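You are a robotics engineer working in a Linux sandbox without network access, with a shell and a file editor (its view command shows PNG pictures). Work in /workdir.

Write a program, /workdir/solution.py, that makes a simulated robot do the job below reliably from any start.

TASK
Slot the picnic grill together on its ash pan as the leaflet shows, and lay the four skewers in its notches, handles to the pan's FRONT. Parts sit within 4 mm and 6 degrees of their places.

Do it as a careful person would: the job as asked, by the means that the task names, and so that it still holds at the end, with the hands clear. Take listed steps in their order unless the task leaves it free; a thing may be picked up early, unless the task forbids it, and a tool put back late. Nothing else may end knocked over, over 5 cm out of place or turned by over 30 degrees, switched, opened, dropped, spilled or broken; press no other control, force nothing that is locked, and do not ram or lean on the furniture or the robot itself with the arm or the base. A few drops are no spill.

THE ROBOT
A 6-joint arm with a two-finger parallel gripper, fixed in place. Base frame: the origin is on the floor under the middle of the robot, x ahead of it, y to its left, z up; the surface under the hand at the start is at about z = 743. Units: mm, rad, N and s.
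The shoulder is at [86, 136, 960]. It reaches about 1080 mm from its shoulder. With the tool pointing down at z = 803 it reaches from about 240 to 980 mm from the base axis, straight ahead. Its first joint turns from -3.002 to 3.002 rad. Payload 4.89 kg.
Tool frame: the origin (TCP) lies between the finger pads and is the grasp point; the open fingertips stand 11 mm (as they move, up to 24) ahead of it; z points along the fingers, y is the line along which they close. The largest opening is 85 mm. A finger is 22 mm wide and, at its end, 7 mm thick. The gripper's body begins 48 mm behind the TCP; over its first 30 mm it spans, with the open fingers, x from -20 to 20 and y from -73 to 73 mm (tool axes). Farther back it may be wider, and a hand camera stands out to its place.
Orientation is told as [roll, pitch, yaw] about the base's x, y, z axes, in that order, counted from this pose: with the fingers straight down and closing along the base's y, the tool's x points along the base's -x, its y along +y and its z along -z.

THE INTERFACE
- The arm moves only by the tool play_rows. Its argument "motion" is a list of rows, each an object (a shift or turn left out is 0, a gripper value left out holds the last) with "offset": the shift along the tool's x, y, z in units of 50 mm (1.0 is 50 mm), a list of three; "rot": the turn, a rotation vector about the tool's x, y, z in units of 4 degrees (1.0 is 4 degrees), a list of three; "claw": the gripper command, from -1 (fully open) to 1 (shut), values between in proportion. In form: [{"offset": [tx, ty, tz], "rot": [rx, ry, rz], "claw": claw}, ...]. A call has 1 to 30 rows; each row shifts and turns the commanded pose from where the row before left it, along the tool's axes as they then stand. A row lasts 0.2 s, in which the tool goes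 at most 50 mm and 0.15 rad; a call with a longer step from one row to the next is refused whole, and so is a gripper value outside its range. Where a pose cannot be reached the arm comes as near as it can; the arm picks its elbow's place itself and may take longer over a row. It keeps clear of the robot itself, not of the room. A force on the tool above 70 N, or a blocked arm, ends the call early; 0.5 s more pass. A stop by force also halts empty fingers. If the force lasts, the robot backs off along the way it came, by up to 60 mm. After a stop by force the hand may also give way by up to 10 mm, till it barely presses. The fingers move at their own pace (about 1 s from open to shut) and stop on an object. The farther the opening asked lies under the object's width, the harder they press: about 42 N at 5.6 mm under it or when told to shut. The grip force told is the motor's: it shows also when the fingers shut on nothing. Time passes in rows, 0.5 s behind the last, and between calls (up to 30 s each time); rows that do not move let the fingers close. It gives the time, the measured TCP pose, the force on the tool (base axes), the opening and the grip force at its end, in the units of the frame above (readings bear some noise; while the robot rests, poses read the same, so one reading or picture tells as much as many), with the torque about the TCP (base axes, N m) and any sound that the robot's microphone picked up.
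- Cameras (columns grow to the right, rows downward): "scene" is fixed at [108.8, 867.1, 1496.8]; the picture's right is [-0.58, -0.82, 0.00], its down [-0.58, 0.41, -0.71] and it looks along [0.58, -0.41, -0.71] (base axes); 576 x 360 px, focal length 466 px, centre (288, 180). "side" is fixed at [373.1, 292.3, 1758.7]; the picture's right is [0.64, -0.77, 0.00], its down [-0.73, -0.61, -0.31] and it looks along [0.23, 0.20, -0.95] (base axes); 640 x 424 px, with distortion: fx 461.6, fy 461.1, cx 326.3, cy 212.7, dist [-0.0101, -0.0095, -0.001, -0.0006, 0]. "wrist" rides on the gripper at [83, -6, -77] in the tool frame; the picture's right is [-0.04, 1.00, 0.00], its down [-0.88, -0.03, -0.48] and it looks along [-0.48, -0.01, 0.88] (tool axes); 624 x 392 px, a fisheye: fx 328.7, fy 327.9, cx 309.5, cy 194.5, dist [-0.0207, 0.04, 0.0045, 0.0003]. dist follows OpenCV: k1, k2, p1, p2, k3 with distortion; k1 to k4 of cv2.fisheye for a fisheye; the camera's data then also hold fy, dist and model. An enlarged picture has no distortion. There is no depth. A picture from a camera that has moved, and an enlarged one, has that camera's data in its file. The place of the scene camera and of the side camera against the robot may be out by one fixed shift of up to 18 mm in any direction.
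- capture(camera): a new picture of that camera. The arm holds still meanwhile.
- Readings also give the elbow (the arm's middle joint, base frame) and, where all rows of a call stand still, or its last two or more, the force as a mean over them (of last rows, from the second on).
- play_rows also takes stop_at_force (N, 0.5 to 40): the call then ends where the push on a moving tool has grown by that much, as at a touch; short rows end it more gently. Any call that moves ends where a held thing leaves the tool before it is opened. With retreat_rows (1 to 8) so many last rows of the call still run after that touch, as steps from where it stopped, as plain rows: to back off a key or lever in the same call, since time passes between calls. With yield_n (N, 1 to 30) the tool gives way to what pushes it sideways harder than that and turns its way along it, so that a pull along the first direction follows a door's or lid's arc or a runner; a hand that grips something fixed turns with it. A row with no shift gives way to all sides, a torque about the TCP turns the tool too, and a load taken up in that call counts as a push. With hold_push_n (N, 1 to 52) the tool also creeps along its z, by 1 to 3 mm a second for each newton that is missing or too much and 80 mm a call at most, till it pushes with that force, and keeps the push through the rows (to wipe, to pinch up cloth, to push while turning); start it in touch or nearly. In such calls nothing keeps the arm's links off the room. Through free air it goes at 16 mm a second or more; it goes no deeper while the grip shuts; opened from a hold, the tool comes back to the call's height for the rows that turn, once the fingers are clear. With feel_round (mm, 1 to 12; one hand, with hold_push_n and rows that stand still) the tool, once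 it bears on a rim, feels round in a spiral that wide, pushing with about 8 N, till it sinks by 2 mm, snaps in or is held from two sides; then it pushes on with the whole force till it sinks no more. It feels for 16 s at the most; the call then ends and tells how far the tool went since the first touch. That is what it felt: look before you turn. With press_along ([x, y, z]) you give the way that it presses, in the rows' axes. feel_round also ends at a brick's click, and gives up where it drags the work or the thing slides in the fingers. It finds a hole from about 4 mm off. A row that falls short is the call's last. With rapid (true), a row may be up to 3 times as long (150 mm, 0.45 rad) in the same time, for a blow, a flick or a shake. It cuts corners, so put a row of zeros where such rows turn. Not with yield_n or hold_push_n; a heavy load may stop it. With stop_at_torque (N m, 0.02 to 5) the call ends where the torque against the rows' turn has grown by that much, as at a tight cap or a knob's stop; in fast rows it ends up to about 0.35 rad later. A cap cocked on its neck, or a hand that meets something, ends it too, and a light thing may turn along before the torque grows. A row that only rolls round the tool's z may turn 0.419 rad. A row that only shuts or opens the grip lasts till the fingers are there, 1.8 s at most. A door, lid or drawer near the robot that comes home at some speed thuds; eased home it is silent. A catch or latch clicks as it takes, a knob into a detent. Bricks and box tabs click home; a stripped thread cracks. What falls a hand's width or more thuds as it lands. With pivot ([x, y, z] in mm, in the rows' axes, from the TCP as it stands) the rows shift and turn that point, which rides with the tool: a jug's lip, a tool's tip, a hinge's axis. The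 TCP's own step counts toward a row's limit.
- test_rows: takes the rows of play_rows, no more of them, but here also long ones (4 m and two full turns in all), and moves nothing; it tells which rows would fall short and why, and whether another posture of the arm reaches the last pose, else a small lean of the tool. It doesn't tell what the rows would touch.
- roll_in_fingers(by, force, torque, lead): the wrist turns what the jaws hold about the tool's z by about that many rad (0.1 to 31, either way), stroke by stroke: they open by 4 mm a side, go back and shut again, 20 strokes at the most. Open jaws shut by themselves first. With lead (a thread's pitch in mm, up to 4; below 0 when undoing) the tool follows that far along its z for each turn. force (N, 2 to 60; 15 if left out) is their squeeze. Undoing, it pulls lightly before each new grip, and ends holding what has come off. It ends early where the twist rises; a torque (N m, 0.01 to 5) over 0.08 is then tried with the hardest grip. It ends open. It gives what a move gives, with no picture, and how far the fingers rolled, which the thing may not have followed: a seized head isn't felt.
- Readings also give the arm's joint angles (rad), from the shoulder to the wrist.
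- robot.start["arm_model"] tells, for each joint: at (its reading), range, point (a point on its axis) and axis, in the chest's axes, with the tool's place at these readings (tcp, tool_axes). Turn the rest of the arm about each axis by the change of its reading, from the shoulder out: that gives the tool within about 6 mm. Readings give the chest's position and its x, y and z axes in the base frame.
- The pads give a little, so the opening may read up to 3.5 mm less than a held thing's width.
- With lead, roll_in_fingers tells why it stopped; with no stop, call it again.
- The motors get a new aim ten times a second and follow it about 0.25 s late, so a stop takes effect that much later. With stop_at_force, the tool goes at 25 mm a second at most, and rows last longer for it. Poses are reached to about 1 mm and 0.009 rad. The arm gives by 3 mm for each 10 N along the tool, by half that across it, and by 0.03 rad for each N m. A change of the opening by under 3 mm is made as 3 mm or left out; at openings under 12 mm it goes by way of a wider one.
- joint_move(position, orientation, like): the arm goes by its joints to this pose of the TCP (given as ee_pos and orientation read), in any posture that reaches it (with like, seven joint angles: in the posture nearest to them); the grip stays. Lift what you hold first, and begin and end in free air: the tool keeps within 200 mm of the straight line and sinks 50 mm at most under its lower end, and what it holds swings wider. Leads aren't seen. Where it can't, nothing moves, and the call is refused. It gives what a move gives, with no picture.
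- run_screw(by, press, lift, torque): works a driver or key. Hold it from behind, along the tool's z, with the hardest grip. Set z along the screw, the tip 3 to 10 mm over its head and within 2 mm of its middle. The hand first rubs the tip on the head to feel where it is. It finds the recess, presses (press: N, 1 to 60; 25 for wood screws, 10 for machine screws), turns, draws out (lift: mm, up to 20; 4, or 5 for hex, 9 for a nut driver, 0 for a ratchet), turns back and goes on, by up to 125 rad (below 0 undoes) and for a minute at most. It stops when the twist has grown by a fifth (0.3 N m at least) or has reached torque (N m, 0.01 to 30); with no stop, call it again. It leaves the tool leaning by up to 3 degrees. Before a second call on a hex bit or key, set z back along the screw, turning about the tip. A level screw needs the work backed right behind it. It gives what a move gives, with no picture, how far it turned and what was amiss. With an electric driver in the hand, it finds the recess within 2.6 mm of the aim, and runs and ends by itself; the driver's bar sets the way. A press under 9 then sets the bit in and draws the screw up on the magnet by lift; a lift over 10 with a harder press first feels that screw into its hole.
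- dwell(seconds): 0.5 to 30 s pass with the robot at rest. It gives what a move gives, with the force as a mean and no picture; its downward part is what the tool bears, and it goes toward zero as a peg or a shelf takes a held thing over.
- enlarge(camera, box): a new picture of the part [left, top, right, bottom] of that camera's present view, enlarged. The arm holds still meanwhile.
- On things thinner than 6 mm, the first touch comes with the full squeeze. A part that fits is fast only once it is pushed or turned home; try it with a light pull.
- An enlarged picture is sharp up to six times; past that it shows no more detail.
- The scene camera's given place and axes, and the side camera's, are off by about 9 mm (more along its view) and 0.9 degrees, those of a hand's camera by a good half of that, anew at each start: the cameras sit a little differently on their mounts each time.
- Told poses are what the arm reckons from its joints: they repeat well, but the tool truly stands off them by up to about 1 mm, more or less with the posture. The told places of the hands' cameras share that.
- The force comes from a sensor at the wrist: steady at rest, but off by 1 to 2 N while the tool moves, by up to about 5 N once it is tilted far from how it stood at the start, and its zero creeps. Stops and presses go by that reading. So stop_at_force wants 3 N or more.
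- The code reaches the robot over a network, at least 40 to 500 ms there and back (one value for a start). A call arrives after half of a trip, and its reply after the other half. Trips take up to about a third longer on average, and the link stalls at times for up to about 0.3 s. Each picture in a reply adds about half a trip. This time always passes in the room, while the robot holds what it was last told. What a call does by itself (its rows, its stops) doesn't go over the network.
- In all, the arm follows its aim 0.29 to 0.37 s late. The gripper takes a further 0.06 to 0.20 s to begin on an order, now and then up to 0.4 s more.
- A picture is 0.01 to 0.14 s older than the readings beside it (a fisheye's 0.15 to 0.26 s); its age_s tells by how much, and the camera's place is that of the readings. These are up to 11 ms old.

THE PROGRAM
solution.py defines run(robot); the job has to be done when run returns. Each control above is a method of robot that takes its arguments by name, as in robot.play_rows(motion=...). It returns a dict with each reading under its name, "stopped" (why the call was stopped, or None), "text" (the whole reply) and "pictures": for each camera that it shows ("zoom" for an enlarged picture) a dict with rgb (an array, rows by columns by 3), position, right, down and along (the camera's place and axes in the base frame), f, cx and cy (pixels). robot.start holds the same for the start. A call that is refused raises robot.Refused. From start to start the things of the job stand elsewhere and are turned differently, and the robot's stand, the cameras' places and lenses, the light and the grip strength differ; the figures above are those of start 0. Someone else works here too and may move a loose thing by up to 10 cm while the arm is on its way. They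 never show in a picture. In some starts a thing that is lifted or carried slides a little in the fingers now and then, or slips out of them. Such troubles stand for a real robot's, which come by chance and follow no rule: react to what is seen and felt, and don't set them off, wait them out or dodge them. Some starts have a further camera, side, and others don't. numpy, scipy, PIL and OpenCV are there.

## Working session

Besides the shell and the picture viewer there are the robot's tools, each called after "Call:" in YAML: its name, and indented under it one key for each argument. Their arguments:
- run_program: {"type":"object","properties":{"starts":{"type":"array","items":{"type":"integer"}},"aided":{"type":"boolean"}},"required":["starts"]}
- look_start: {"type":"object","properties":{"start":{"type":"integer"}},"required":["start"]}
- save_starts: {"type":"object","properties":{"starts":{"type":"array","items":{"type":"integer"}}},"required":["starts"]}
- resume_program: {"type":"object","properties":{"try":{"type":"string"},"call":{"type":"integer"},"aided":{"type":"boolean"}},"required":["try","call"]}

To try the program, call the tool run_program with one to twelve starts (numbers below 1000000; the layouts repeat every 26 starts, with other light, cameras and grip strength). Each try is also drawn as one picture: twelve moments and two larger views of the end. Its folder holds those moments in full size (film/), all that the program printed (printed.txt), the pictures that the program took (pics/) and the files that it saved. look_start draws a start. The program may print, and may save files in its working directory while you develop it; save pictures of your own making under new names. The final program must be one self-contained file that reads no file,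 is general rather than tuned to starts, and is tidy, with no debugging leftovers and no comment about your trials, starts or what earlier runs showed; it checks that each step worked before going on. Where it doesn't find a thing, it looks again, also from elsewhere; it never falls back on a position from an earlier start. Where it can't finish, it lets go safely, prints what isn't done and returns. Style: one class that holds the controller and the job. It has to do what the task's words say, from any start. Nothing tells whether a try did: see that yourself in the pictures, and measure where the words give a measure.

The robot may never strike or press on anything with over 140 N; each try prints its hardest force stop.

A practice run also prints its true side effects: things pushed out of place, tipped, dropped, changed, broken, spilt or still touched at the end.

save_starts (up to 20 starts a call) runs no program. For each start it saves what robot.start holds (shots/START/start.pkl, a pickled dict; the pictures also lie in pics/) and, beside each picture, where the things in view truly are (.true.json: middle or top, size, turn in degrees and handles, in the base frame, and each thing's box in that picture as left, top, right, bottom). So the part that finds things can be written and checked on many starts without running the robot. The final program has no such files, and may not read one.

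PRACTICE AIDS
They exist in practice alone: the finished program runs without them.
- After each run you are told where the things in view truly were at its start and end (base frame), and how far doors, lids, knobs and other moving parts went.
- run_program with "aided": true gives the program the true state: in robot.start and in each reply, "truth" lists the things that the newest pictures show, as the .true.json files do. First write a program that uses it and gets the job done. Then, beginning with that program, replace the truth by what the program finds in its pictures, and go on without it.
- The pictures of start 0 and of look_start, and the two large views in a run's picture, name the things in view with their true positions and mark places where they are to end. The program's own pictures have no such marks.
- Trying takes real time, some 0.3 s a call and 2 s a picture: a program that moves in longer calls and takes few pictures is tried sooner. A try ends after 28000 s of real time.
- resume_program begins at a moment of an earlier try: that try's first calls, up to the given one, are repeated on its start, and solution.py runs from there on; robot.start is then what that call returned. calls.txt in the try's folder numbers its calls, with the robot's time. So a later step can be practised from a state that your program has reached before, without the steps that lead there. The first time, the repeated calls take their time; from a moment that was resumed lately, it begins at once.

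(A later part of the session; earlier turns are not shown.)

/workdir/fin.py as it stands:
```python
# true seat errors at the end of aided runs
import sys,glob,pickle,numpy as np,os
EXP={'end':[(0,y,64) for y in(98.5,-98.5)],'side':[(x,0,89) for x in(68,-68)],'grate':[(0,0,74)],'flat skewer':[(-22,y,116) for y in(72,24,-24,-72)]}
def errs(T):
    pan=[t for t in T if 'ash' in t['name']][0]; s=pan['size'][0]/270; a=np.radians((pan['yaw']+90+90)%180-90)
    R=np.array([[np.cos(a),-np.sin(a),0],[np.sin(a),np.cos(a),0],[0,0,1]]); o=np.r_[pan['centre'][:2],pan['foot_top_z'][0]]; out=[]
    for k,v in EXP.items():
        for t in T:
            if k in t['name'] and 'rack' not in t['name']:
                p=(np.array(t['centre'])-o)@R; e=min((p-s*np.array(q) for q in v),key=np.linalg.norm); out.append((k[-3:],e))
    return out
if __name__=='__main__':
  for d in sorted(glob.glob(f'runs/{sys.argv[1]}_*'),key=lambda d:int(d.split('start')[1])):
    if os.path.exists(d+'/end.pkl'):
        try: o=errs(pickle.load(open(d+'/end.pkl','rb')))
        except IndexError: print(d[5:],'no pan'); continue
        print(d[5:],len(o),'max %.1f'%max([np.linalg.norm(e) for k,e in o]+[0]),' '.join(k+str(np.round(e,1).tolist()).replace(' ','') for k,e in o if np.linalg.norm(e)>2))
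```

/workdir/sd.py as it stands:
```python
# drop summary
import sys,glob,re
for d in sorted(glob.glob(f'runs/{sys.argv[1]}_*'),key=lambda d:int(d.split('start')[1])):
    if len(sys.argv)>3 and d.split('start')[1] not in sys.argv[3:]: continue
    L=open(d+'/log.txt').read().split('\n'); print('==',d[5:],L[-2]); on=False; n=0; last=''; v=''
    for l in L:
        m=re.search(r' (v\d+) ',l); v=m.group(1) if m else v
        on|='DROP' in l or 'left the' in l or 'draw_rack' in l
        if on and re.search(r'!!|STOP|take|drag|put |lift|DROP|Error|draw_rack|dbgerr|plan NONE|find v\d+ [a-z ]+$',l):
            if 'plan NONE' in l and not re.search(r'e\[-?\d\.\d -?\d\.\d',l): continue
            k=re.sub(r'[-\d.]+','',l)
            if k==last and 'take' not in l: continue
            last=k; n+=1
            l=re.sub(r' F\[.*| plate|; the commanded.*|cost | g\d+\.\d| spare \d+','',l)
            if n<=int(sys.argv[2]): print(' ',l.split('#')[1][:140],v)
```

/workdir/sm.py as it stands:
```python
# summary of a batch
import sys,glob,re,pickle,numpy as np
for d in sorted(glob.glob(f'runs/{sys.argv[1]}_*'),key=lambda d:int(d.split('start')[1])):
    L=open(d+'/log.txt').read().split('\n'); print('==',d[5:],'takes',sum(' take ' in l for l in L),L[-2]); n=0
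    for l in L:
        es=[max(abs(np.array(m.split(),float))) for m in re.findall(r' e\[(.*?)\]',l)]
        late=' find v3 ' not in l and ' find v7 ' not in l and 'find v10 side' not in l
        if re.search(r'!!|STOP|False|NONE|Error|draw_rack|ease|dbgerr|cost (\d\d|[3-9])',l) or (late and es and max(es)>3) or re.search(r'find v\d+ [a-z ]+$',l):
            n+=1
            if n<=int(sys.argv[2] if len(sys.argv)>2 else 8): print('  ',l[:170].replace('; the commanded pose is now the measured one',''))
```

```bash
cd /workdir && python3 sm.py 024 4 | cut -c1-150 | grep -v -A4 NOTHING | head -34; python3 sd.py 024 24 219 223; grep -n -E " ash |rack" runs/024_start223/log.txt | cut -c1-90 | head -20; python3 fin.py 024 | cut -c1-80
```

```text
== 024_start216 takes 9 781#340 END cpu 57 mem 317
   676#289 take skewer True cost 3.6 G[-20 0 21] z[0.00 0.00 -1.00] lean -0.00 to -0.00 goal 0.00 open 15 spare 265 off[-0.5 -2.0 -0.3] w8.1 g36.0 F[-
== 024_start217 takes 9 721#332 END cpu 55 mem 317
== 024_start218 takes 10 900#378 END cpu 88 mem 318
== 024_start219 takes 2 760#283 END cpu 206 mem 328
   250#102 !! ['heard: thud', 'stopped in row 25: the held thing left the tool'] [682.4, 162.7, 993.1]
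   250#102 travel STOP [-1 -1 97] F[0.6 -0.2 -0.1] 
   250#102 put False left[-1.1 -0.7 167.4] F[0.6 -0.2 -0.1] held False 
   292#121 find v40 plate rack  
== 024_start220 takes 9 718#324 END cpu 57 mem 316
== 024_start221 takes 9 846#347 END cpu 56 mem 329
== 024_start222 takes 11 918#413 END cpu 72 mem 316
   128#55 plan NONE 1 end s0.65 t1/1 e[-0.0 -0.6 -0.8] y0.4 
   190#80 draw_rack None 
   261#110 confirm v40 True pla s0.32 t0/0 e[13.8 6.8 -1.3] y-89.5  
   261#110 draw_rack None 
== 024_start223 takes 11 1452#530 END cpu 237 mem 328
   399#155 grill_stands v41 False 
   409#160 grill_stands v43 False 
   573#223 !! ['stopped in row 16: the held thing left the tool'] [649.3, -135.8, 894.2]
   573#223 travel STOP [-48 -386 -48] F[0.2 -0.7 -0.6] 
== 024_start219 760#283 END cpu 206 mem 328
  102 !! ['heard: thud', 'stopped in row 25: the held thing left the tool v32
  102 travel STOP [-1 -1 97] v32
  102 put False left[-1.1 -0.7 167.4] v32
  121 find v40 rack   v40
  125 plan NONE 1 end s0.68 t100/101 e[0.5 1.1 -0.5] y-0.3  v42
  135 find v47 rack   v47
  139 plan NONE 1 end s0.72 t100/101 e[0.7 1.3 -0.3] y-0.3  v49
  149 find v54 rack   v54
  153 plan NONE 1 end s0.71 t100/101 e[0.5 1.2 -0.5] y-0.3  v56
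  163 find v61 rack   v61
  167 plan NONE 1 end s0.69 t100/101 e[0.8 1.1 -0.2] y-0.3  v63
  177 find v68 rack   v68
  181 plan NONE 1 end s0.71 t100/101 e[0.7 1.2 -0.5] y-0.3  v70
  205 find v82 rack   v82
  209 plan NONE 1 end s0.71 t100/101 e[0.7 1.2 -0.5] y-0.3  v84
  219 find v89 rack   v89
  223 plan NONE 1 end s0.71 t100/101 e[0.7 1.2 -0.5] y-0.3  v91
  233 find v96 rack   v96
  237 plan NONE 1 end s0.69 t100/101 e[0.6 1.2 -0.3] y-0.3  v98
  261 find v110 rack   v110
  265 plan NONE 1 end s0.71 t101/101 e[0.7 1.2 -0.3] y-0.3  v112
  275 find v117 rack   v117
  279 plan NONE 1 end s0.71 t100/101 e[0.7 1.2 -0.3] y-0.3  v119
== 024_start223 1452#530 END cpu 237 mem 328
  223 !! ['stopped in row 16: the held thing left the tool v54
  223 travel STOP [-48 -386 -48] v54
  223 put False left[-48.0 -385.6 57.5] v54
  247 take grate True 0.2 G[0 0 29] z[0.00 0.00 -1.00] lean 0.01 to 0.01 goal -0.00 open 24 off[-0.0 0.1 -0.6] w4.1 v61
  261 put True left[1.0 0.9 0.7] v63
  280 take skewer True 0.1 G[-89 0 13] z[0.00 0.00 -1.00] lean 0.00 to 0.00 goal 0.00 open 28 off[-0.3 0.4 -0.3] w14.4 v67
  296 !! ['stopped in row 10: the held thing left the tool v70
  296 travel STOP [-16 -10 1] v70
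  298 find v73 ash pan   v73
  334 put False left[29.0 103.4 127.9] v91
  364 take skewer True 0.1 G[-89 0 13] z[0.00 0.00 -1.00] lean -0.00 to -0.00 goal -0.00 open 28 off[-0.1 -0.3 0.3] w14.4 v101
  377 put True left[0.2 -0.6 0.6] v104
  407 take skewer True 2.5 G[-83 6 18] z[-0.30 -0.30 -0.91] lean -0.00 to -0.00 goal -0.00 open 28 off[0.7 1.2 -0.1] w14.8 v114
  420 put True left[-0.5 0.2 0.3] v117
  450 take skewer True 0.1 G[-89 0 13] z[0.00 0.00 -1.00] lean -0.00 to -0.00 goal -0.00 open 28 off[-0.3 -0.0 -0.3] w14.4 v127
  463 put True left[-0.3 0.3 0.1] v130
  510 take skewer True 1.0 G[-98 -2 12] z[0.56 0.13 -0.81] lean -0.53 to -0.53 goal -0.00 open 28 off[2.5 -0.3 1.2] w14.4 v149
  522 put True left[0.1 -0.3 0.2] v152
7:42#19 find v7 ash pan ash s0.53 t0/0 e[0.7 0.1 -0.4] y-0.1 
8:61#26 find v10 ash pan ash s0.68 t0/0 e[0.6 0.2 -0.7] y-0.0 
30:241#91 confirm v30 True ash s0.58 t0/0 e[0.1 0.2 -0.2] y0.1  
39:326#124 confirm v36 True ash s0.56 t0/0 e[0.2 0.2 -0.3] y0.1  
51:409#160 confirm v43 True ash s0.52 t0/0 e[-0.7 -0.0 -0.1] y-0.5  
54:452#175 confirm v46 True ash s0.52 t0/0 e[-0.6 -0.4 -0.1] y-0.5  
63:532#208 confirm v52 True ash s0.45 t0/0 e[-0.7 -0.2 -0.1] y-0.5  
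74:586#230 confirm v56 True ash s0.47 t0/0 e[-0.6 -0.2 -0.1] y-0.5  
83:689#269 confirm v65 True ash s0.38 t0/0 e[-0.4 -0.2 -0.1] y-0.5  
90:744#291 confirm v70 False ash s0.08 t0/0 e[-14.4 -178.2 -0.1] y-2.5  
93:757#298 find v73 ash pan  
94:773#304 find v76 ash pan  
95:790#310 find v79 ash pan  
96:807#316 find v82 ash pan  
97:824#322 find v85 ash pan  
98:841#328 find v88 ash pan  
99:857#334 find v91 ash pan ash s0.47 t0/0 e[-0.8 0.8 0.1] y-0.6 
101:874#341 confirm v93 True ash s0.35 t0/0 e[-0.4 0.4 0.1] y-0.5  
109:1002#384 confirm v106 True ash s0.34 t0/0 e[-0.5 0.7 0.1] y-0.5  
118:1129#427 confirm v119 True ash s0.33 t0/0 e[-0.5 0.4 0.1] y-0.4  
024_start216 9 max 2.0 ate[-0.3,-2.0,0.3]
024_start217 9 max 1.6 
024_start218 9 max 1.7 
024_start219 9 max 389.2 end[116.4,-1.8,-54.6] ide[-63.3,275.1,-43.7] ide[61.8,2
024_start220 9 max 2.2 wer[-2.1,-0.6,-0.2]
024_start221 9 max 1.2 
024_start222 9 max 1.0 
024_start223 9 max 2.1 ide[0.2,2.0,0.4]
```

```bash
cd /workdir && ls && wc -l src/* && cat src/a_head.py src/b_shapes.py src/c_arm.py
```

```text
base.py
chk.py
clean.py
ds.py
ed.py
fallen.pkl
fin.py
h.py
m1.py
m2.py
m3.py
mk.py
mkexp.py
mont.py
pics
r.py
rect.py
runs
sd.py
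shots
sm.py
solution.py
src
src_ctx2
src_ctx3
src_ctx4
src_ctx6a
start0
t1.py
t10.py
t11.py
t12.py
t13.py
t14.py
t15.py
t16.py
t17.py
t18.py
t19.py
t2.py
t20.py
t21.py
t3.py
t4.py
t5.py
t6.py
t7.py
t8.py
t9.py
tr.py
v.py
v2.py
x_drop.py
x_late.py
x_short.py
    62 src/a_head.py
   103 src/aided.py
   177 src/b_shapes.py
   137 src/c_arm.py
   158 src/c_arm0.py
   312 src/d_see.py
   286 src/e_look.py
   414 src/f_job.py
    84 src/z_debug.py
  1733 total
"""Slots the picnic grill together on its ash pan and lays the four skewers in its notches."""
from collections import namedtuple
from itertools import product
from types import SimpleNamespace

import cv2
import numpy as np
from scipy.spatial.transform import Rotation

X, Y, Z = np.eye(3)
FLAT = X + Y
STEPS = np.arange(-5, 6)
HEADROOM = 160.0
BOARD = 8.5
DOWN = np.diag([-1.0, 1.0, -1.0])
HALF_TURN = np.diag([-1.0, -1.0, 1.0, 1.0])
BACK = np.array([[1, 0, 0, 0], [0, 1, 0, 0], [0, 0, 1, -55], [0, 0, 0, 1.0]])
FREE = [0.1, 0.1, 0.1, 10, 10, 10]
ON_TABLE = [0.0002, 0.0002, 0.1, 10, 10, 0.2]
AROUND = (-20, -170, 290), (-190, 0, 300), (0, 120, 310)
RED, BLACK, BROWN, GREY, WOOD = range(5)
Thing = type("Thing", (SimpleNamespace,), {"__eq__": object.__eq__, "__hash__": object.__hash__})

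# A way to hold a thing. The grip is the tool's pose in the thing's frame. The hand comes in as if the thing
# were at the entry, and holds it once it is at the pose.
Way = namedtuple("Way", "cost grip width opening entry pose")


def unit(v):
    return v / (np.linalg.norm(v, axis=-1, keepdims=True) + 1e-12)


def turn(vector):
    return Rotation.from_rotvec(vector).as_matrix()


def twist(T):
    return Rotation.from_matrix(T[:3, :3]).as_rotvec()


def frame(R=np.eye(3), p=(0, 0, 0)):
    T = np.eye(4)
    T[:3, :3], T[:3, 3] = R, p
    return T


def inv(T):
    return frame(T[:3, :3].T, -T[:3, :3].T @ T[:3, 3])


def at(T, points):
    return np.asarray(points, float) @ T[:3, :3].T + T[:3, 3]


def shifted(T, by):
    return frame(T[:3, :3], T[:3, 3] + by)


def angle(A, B):
    return float(np.arccos(np.clip((np.trace(A[:3, :3].T @ B[:3, :3]) - 1) / 2, -1, 1)))



def corners(box):
    return np.array(list(product(*box)), float)


def gaps(points, boxes):
    """How far each point is from the nearest of the boxes; below zero inside one."""
    (low, high), points = np.array(boxes, np.float32).T[..., None].copy(), points.T[:, None].astype(np.float32, order="C")
    beyond = np.maximum(low - points, points - high)
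    return (np.sqrt((np.maximum(beyond, 0) ** 2).sum(0)) + np.minimum(beyond.max(0), 0)).min(0)


def mirrored(half):
    return half + [(-u, v) for u, v in half[::-1]]


def oblong(u0, u1, v0, v1):
    return [(u0, v0), (u1, v0), (u1, v1), (u0, v1)]


def hole(u, v):
    return oblong(u - 4, u + 4, v - 4, v + 4)[::-1]


def sheet(loops, up, level, thickness, colour, radius=0.0, brighter=0, step=5.0):
    """Samples of the edges of a sheet that lies along x and up; its stuff is to the left of each loop.

    A row holds: point, tangent, outward direction, half the thickness as a vector, the edge's
    radius, its colour, and whether the picture has to get brighter outward.
    """
    through, rows = Y + Z - up, []
    for loop in loops:
        points = [u * X + v * up + level * through for u, v in loop]
        for a, b in zip(points, points[1:] + points[:1]):
            along, n = unit(b - a), max(1, int(np.linalg.norm(b - a) / step))
            outward = (along @ up) * X - (along @ X) * up
            rows += [[*(a + (i + 0.5) / n * (b - a)), *along, *outward, *through * thickness / 2, radius, colour, brighter]
                     for i in range(n)]
    return rows


def about(point, vector):
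    return frame(turn(vector), point - turn(vector) @ point)


def shape(name, edges, faces, boxes, twin=None, lookalikes=()):
    """A kind of thing: its edges, spots of known colour, the boxes that it fills, the axis of the half turn
    that leaves it the same, and the moves that leave it looking nearly the same."""
    edges, boxes = np.array(edges), np.array(boxes, float)
    bounds = np.stack([boxes[:, :, 0].min(0), boxes[:, :, 1].max(0)], 1)
    cloud = np.vstack([corners([np.linspace(a, b, int((b - a) / 5) + 2) for a, b in box]) for box in boxes])
    return Thing(name=name, edges=edges, faces=np.array(faces, float), boxes=boxes, cloud=cloud, corners=corners(bounds),
                 middle=bounds.mean(1), lookalikes=lookalikes,
                 twins=[np.eye(4)] + ([] if twin is None else [frame(turn(twin * np.pi))]))


# The kit as the leaflet draws it, in mm. Its true size is measured as one common scale.
PAN = shape("ash pan",
            sheet([oblong(-87.7, 87.7, -132.7, 132.7), oblong(-89.3, 89.3, -134.3, 134.3)[::-1]], Y, 12, 0, GREY, brighter=1, step=9)
            + sheet([oblong(-84.3, 84.3, -129.3, 129.3)[::-1]], Y, 4, 0, GREY, brighter=1, step=20)
            + [row for y in (-105, 105) for row in
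               sheet([oblong(52, 78.4, 4, 36), oblong(-78.4, -52, 4, 36)], Z, y, 9, GREY, brighter=1)],
            [(x, y, 4, GREY) for x in (-70, 0, 70) for y in (-120, -60, 0, 60, 120)],
            [[(-90, 90), (-135, 135), (0, 4)]]
            + [[x, (-135, 135), (0, 12)] for x in ((-90, -87), (87, 90))]
            + [[(-90, 90), y, (0, 12)] for y in ((-135, -132), (132, 135))]
            + [[x, (y - 4.5, y + 4.5), (0, 36)] for x in ((-78.4, -52), (52, 78.4)) for y in (-105, 105)], Z)
END = shape("end plate",
            sheet([mirrored([(31, 41), (46, 0), (72, 0), (75, 4), (75, 41), (85, 41), (85, 114), (82, 120), (73.5, 120),
                             (70, 114), (70, 85), (66, 85), (66, 114), (62.5, 120)])]
                  + [hole(x, 98.5) for x in (-20, 0, 20)], Z, 0, 2, BLACK, brighter=1)
            + sheet([oblong(-50, 50, -14, -1.2)], Y, 55, 0, GREY),
            [(x, 0, z, BLACK) for x in (-77, -55, -33, 33, 55, 77) for z in (62, 80, 108)]
            + [(x, 0, 33, BLACK) for x in (-65, -45, 45, 65)],
            [[(-85, 85), (-1, 1), (40, 120)], [(-75, -38), (-1, 1), (0, 40)], [(38, 75), (-1, 1), (0, 40)],
             [(-50, 50), (-14, -1), (53, 55)]],
            None, [HALF_TURN] + [about(120 * Z, tip * X) for tip in (-0.1, 0.1)])
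SIDE = shape("side plate",
             sheet([mirrored([(99.5, 0), (103.5, 6), (103.5, 35), (106.5, 35), (106.5, 6), (110.5, 0), (119, 0), (122, 6),
                              (122, 64), (119, 70), (79.5, 70), (76.5, 61), (67.5, 61), (64.5, 70), (31.5, 70), (28.5, 61),
                              (19.5, 61), (16.5, 70)])] + [hole(x, 20) for x in range(-72, 73, 24)], Z, 0, 2, RED),
             [(x, 0, z, RED) for x in (-115, -88, -60, -36, -12, 12, 36, 60, 88, 115) for z in (30, 52)],
             [[(-122, 122), (-1, 1), (0, 70)]], Z, [about(70 * Z, tip * X) for tip in (-0.2, -0.1, 0.1, 0.2)])
GRATE = shape("grate",
              sheet([oblong(-102, 102, -65, 65)] + [oblong(x - 3, x + 3, -48, 48)[::-1]
                                                    for x in (-90, -72, -54, -36, 36, 54, 72, 90)], Y, 1, 2, GREY, step=8)
              + sheet([oblong(-20, 20, 2, 30)], Z, 0, 4, BLACK, step=8),
              [(x, y, 2, GREY) for x in (-97, -63, -25, 25, 63, 97) for y in (-56, 0, 56)],
              [[(-102, 102), (-65, 65), (0, 2)], [(-20, 20), (-2, 2), (2, 30)]],
              Z, [frame(p=shift) for shift in (-5 * Y, 5 * Y, -18 * X, 18 * X)] + [about(k * 96 * X, -k * 0.28 * Y) for k in (-1, 1)])
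SKEWER = shape("skewer",
               [row for row in sheet([oblong(-122, -70, -0.1, 0.1)], Y, 0, 0, BROWN, radius=7, step=2.5) if row[3]]
               + [row for row in sheet([oblong(-126, -66, -4, 4)], Y, 0, 9, BROWN, step=1.3) if row[4]]
               + [row for row in sheet([[(-66, -4), (114, -4), (126, -1), (126, 1), (114, 4), (-66, 4)]], Y, 0, 2, GREY)
                  if row[0] > -66],
               [(x, 0, 0, BROWN) for x in range(-123, -67, 3)] + [(x, 0, 0, GREY) for x in range(-62, 124, 8)],
               [[(-126, -66), (-7, 7), (-7, 7)], [(-66, 126), (-4, 4), (-1, 1)]],
               X, [about(-96 * X, vector) for vector in (-0.07 * Y, 0.07 * Y, *np.outer((-1, 1, 2), X) * np.pi / 4)]
               + [frame(p=shift) for shift in (-5 * X, 5 * X)])
BLOCKS = [[(x - 12, x + 12), (y - 12.5, y + 12.5), (8, 33)] for x in (-60, 60) for y in (-97.5, -32.5, 32.5, 97.5)]
RACK = shape("plate rack",
             sheet([oblong(-150, 150, -140, 140)], Y, 4, 8, WOOD, step=8)
             + sheet([oblong(*x, *y) for x, y, _ in BLOCKS], Y, 18, 20, WOOD, step=12),
             [(x, y, 8, WOOD) for x in (-140, -90, 0, 90, 140) for y in (-130, -65, 0, 65, 130)],
             [[(-150, 150), (-140, 140), (4, 8)]] + BLOCKS,
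             Z, [frame(turn(Z * np.pi / 2), (x, y, 0)) for x in (-10, 0, 10) for y in (-10, 0, 10)])

# The leaflet's steps: where the parts of each kind sit on the pan, whose x runs from its FRONT to its back.
SEATS = {END: [frame(p=(0, 105, 4)), HALF_TURN @ frame(p=(0, 105, 4))],
         SIDE: [frame(turn(Z * np.pi / 2), (x, 0, 54)) for x in (68, -68)],
         GRATE: [frame(turn(Z * np.pi / 2), (0, 0, 59))],
         SKEWER: [frame(p=(-22, y, 116)) for y in (72, 24, -24, -72)]}
RISE = {END: 50, SIDE: 88, GRATE: 85, SKEWER: 35}
COUNT = {PAN: 1, RACK: 1, **{kind: len(seats) for kind, seats in SEATS.items()}}
CONVINCING = {PAN: 0.42, RACK: 0.3, END: 0.42, SIDE: 0.42, GRATE: 0.55, SKEWER: 0.52}


def camera_frame(picture):
    axes = np.stack([picture["right"], picture["down"], picture["along"]], 1)
    return frame(Rotation.from_matrix(axes).as_matrix(), picture["position"])


def pixels(picture, points):
    """Where points, given in the camera's axes, lie in its picture."""
    flat = points[:, :2] / np.maximum(points[:, 2:], 1.0)
    if picture.get("model") == "fisheye":
        r = np.linalg.norm(flat, axis=1, keepdims=True) + 1e-12
        flat = flat / r * np.arctan(r) * np.polyval([*picture["dist"][::-1], 1], np.arctan(r) ** 2)
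    return flat * [picture["f"], picture.get("fy", picture["f"])] + [picture["cx"], picture["cy"]]


def hue(colours):
    return np.median((colours + 1.0) / (colours[:, 1:2] + 1.0), 0)


def fingertips(opening):
    """How far the fingertips stand ahead of the TCP."""
    return 24 - 13 * (max(opening, 0) / 85) ** 2.3


def paired(boxes):
    return boxes + [[x, (-y[1], -y[0]), z] for x, y, z in boxes]


def gripper_boxes(opening):
    """The boxes that the gripper fills, in the tool frame."""
    y, tip = opening / 2, fingertips(opening)
    finger = [[(-11, 11), (y, y + 7), (tip - 38, tip)], [(-8, 8), (y + 7, y + 13), (tip - 38, tip - 6)],
              [(-15, 15), (y + 3, y + 36), (tip - 54, tip - 38)], [(-18, 18), (y / 2 + 4, y / 2 + 53), (-48, tip - 54)]]
    return paired(finger) + [[(-20, 20), (-66 - y / 6, 66 + y / 6), (-78, -48)], [(-40, 40), (-60, 60), (-100, -72)],
                             [(-42, 42), (-42, 42), (-290, -100)], [(40, 115), (-36, 36), (-115, -62)]]




def outline(opening):
    return np.vstack([corners(box) for box in gripper_boxes(opening)])


def lean(pose):
    """How far a plate in this pose has tipped about its bottom edge."""
    return np.arctan2(pose[2, 1], pose[2, 2])


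def handy(tool):
    """Whether the hand points steeply enough down, and the wrist stays away from the back of the table."""
    return tool[2, 2] < -0.5 and tool[0, 2] > -0.55


def release(way):
    """How far the fingers open to let go of a grip."""
    return min(way.opening, way.width + 20)


def cramp(room):
    """The cost of working with this little room."""
    return max(0.0, 4 - room) ** 2 / 6


class Grill:
    """The controller of the arm and the job itself."""

    def __init__(self, robot):
        self.robot = robot
        self.read(robot.start)
        self.aim = self.home = self.tool
        self.opening = 85
        self.lenses = robot.start["pictures"]
        self.mount = inv(self.tool) @ camera_frame(self.lenses["wrist"])
        self.camera_error = {camera: np.eye(4) for camera in self.lenses}
        self.tint, self.watchers = {}, []
        self.chance = np.random.default_rng(0)
        self.scale, self.table, self.right_end = 1.0, 743.0, -np.inf
        self.things, self.last_seen, self.fallen, self.tried, self.bare = [], {}, set(), [], []
        self.unladen, self.drawn = np.zeros((2, 3)), 0.0
        self.pan = self.held = self.grip = None
        model = robot.start["arm_model"]
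        points, axes = np.array(model["point"]), np.array(model["axis"])
        self.shoulder = points[0] + robot.start["chest position"]
        self.hand_length = np.linalg.norm(model["tcp"] - points[6]) + abs((points[6] - points[5]) @ axes[6])
        self.wrist_length = abs((points[6] - points[5]) @ axes[5])
        self.arm_offset = (points[6] - points[0]) @ axes[1]
        self.arm_length = sum(np.linalg.norm(np.cross(points[b] - points[a], axes[1])) for a, b in ((1, 3), (3, 4)))
        self.roll_range = model["range"][6][1]

    # ------------------------------------------------------------------ the arm

    def read(self, reply):
        self.tool = frame(Rotation.from_euler("xyz", reply["orientation"]).as_matrix() @ DOWN, reply["ee_pos"])
        self.width, self.elbow = reply["width"], np.array(reply["elbow"])
        self.wrench = np.array([reply.get("mean force", reply["wrist_force"]), reply["moment"]])
        return reply

    def wrist(self, p, z):
        """For a TCP and a finger direction: the reach left over, and the tool's x at zero roll."""
        w = p - self.hand_length * z - self.shoulder
        swing = np.arctan2(w[1], w[0]) - np.arcsin(min(1.0, self.arm_offset / np.hypot(w[0], w[1])))
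        across = np.array([-np.sin(swing), np.cos(swing), 0.0])
        out = unit(np.array([-z[2] * across[1], z[2] * across[0], z[0] * across[1] - z[1] * across[0]]))
        stretch = np.linalg.norm(w - self.wrist_length * out - self.arm_offset * across)
        return min(self.arm_length - stretch, np.hypot(w[0], w[1]) - 260, w[1] - self.right_end), -out

    def posture(self, T):
        """The reach left over at this tool pose, and the angle of the last joint."""
        spare, x = self.wrist(T[:3, 3], T[:3, 2])
        return spare, np.arctan2(-x @ T[:3, 1], x @ T[:3, 0])

    def spare(self, *poses):
        """The least reach left over at these tool poses; below zero where one can't be reached."""
        return min(left if abs(roll) < self.roll_range - 0.08 else -99 for left, roll in map(self.posture, poses))

    def bulk(self):
        """The outermost points of the hand and of what it holds, in the tool frame."""
        load = [at(inv(self.grip), self.scale * self.held.kind.corners)] if self.held else []
        return np.vstack([outline(self.opening)] + load)

    def play(self, poses, **options):
        """Sends the tool through these poses. Tells whether it got through unstopped."""
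        for first in range(0, len(poses), 30):
            part, start = poses[first:first + 30], self.aim
            steps = [inv(before) @ pose for before, pose in zip([start] + part, part)]
            rows = [{"offset": (step[:3, 3] / 50).tolist(), "rot": (np.degrees(twist(step)) / 4).tolist(),
                     "claw": 1 - 2 * self.opening / 85} for step in steps]
            reply = self.read(self.robot.play_rows(motion=rows, **options))
            self.aim = part[-1]
            if self.held:
                self.held.pose = self.tool @ inv(self.grip)
                if self.width < 0.8 or "left the tool" in reply["text"]:
                    self.held = None
            if "row's line" in reply["text"]:
                way = unit((part[-1] - start)[:3, 3])
                self.aim = shifted(part[-1], way * (way @ (self.tool - part[-1])[:3, 3]))
                return False
            if reply["stopped"] or "short" in reply["text"]:
                self.aim = self.tool
                return False
        return True

    def line(self, goal, step=25.0, **options):
        """Moves straight to a nearby pose."""
        start = self.aim
        way, swing = (goal - start)[:3, 3], twist(inv(start) @ goal)
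        n = int(max(np.linalg.norm(way) / step, np.linalg.norm(swing) / 0.1)) + 1
        poses = [frame(start[:3, :3] @ turn(swing * i / n), start[:3, 3] + way * i / n) for i in range(1, n + 1)]
        return self.play(poses + poses[-1:], **options)

    def feel(self, goal, force=8):
        """Moves slowly to a pose, stopping at a touch."""
        return self.line(goal, step=5, stop_at_force=force)

    def between(self, start, goal, share, point):
        """A pose in reach, at or near the point, turned part way from the start to the goal as the last joint allows."""
        z = unit((1 - share) * start[:3, 2] + share * goal[:3, 2])
        for _ in range(4):
            spare, x = self.wrist(point, z)
            outward = (point - self.hand_length * z - self.shoulder) * FLAT
            if spare >= 2 or np.linalg.norm(outward) < 400:
                break
            point = point - unit(outward) * (2.1 - spare)
        x = turn(z * ((1 - share) * self.posture(start)[1] + share * self.posture(goal)[1])) @ x
        return frame(np.stack([x, np.cross(z, x), z], 1), point)

    def travel(self, goal):
        """Moves up, across above all the things, and feelingly down to the goal."""
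        start = self.aim = self.tool
        a, b, bulk = start[:3, 3], goal[:3, 3], self.bulk()
        lowest = min((bulk @ self.between(start, goal, t, a + t * (b - a))[2, :3]).min() for t in np.linspace(0, 1, 9))
        up, over = (np.r_[p[:2], max(p[2], self.table + HEADROOM - lowest)] for p in (a, b))
        swing = abs(self.posture(goal)[1] - self.posture(start)[1]) + angle(start, goal)
        for p, q, u, v in ((a, up, 0, 0), (up, over, 0, 1), (over, b, 1, 1)):
            n = int(max(np.linalg.norm(q - p) / 5, (v - u) * swing / 0.02, v - u))
            path = [self.between(start, goal, u + t * (v - u), p + t * (q - p)) for t in np.linspace(0, 1, n + 1)[1:]]
            if u == v:
                if not self.play(path + path[-1:] * 2 * u, stop_at_force=10):
                    return False
                continue
            poses = [self.aim]
            for pose, following in zip(path, path[1:]):
                if np.linalg.norm((following - poses[-1])[:3, 3]) > 45 or angle(following, poses[-1]) > 0.14:
                    poses.append(pose)
            if not self.play(poses[1:] + path[-1:] * 4):
                return False
        return True

    def fingers(self, opening):
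        if opening != self.opening:
            self.opening = opening
            self.play([self.aim])

    def strain(self, seconds=0.5):
        """The force and the moment on the resting hand, less those that it bore before it gripped."""
        if self.read(self.robot.dwell(seconds=seconds))["stopped"]:
            self.aim = self.tool
        return self.wrench - self.unladen
```

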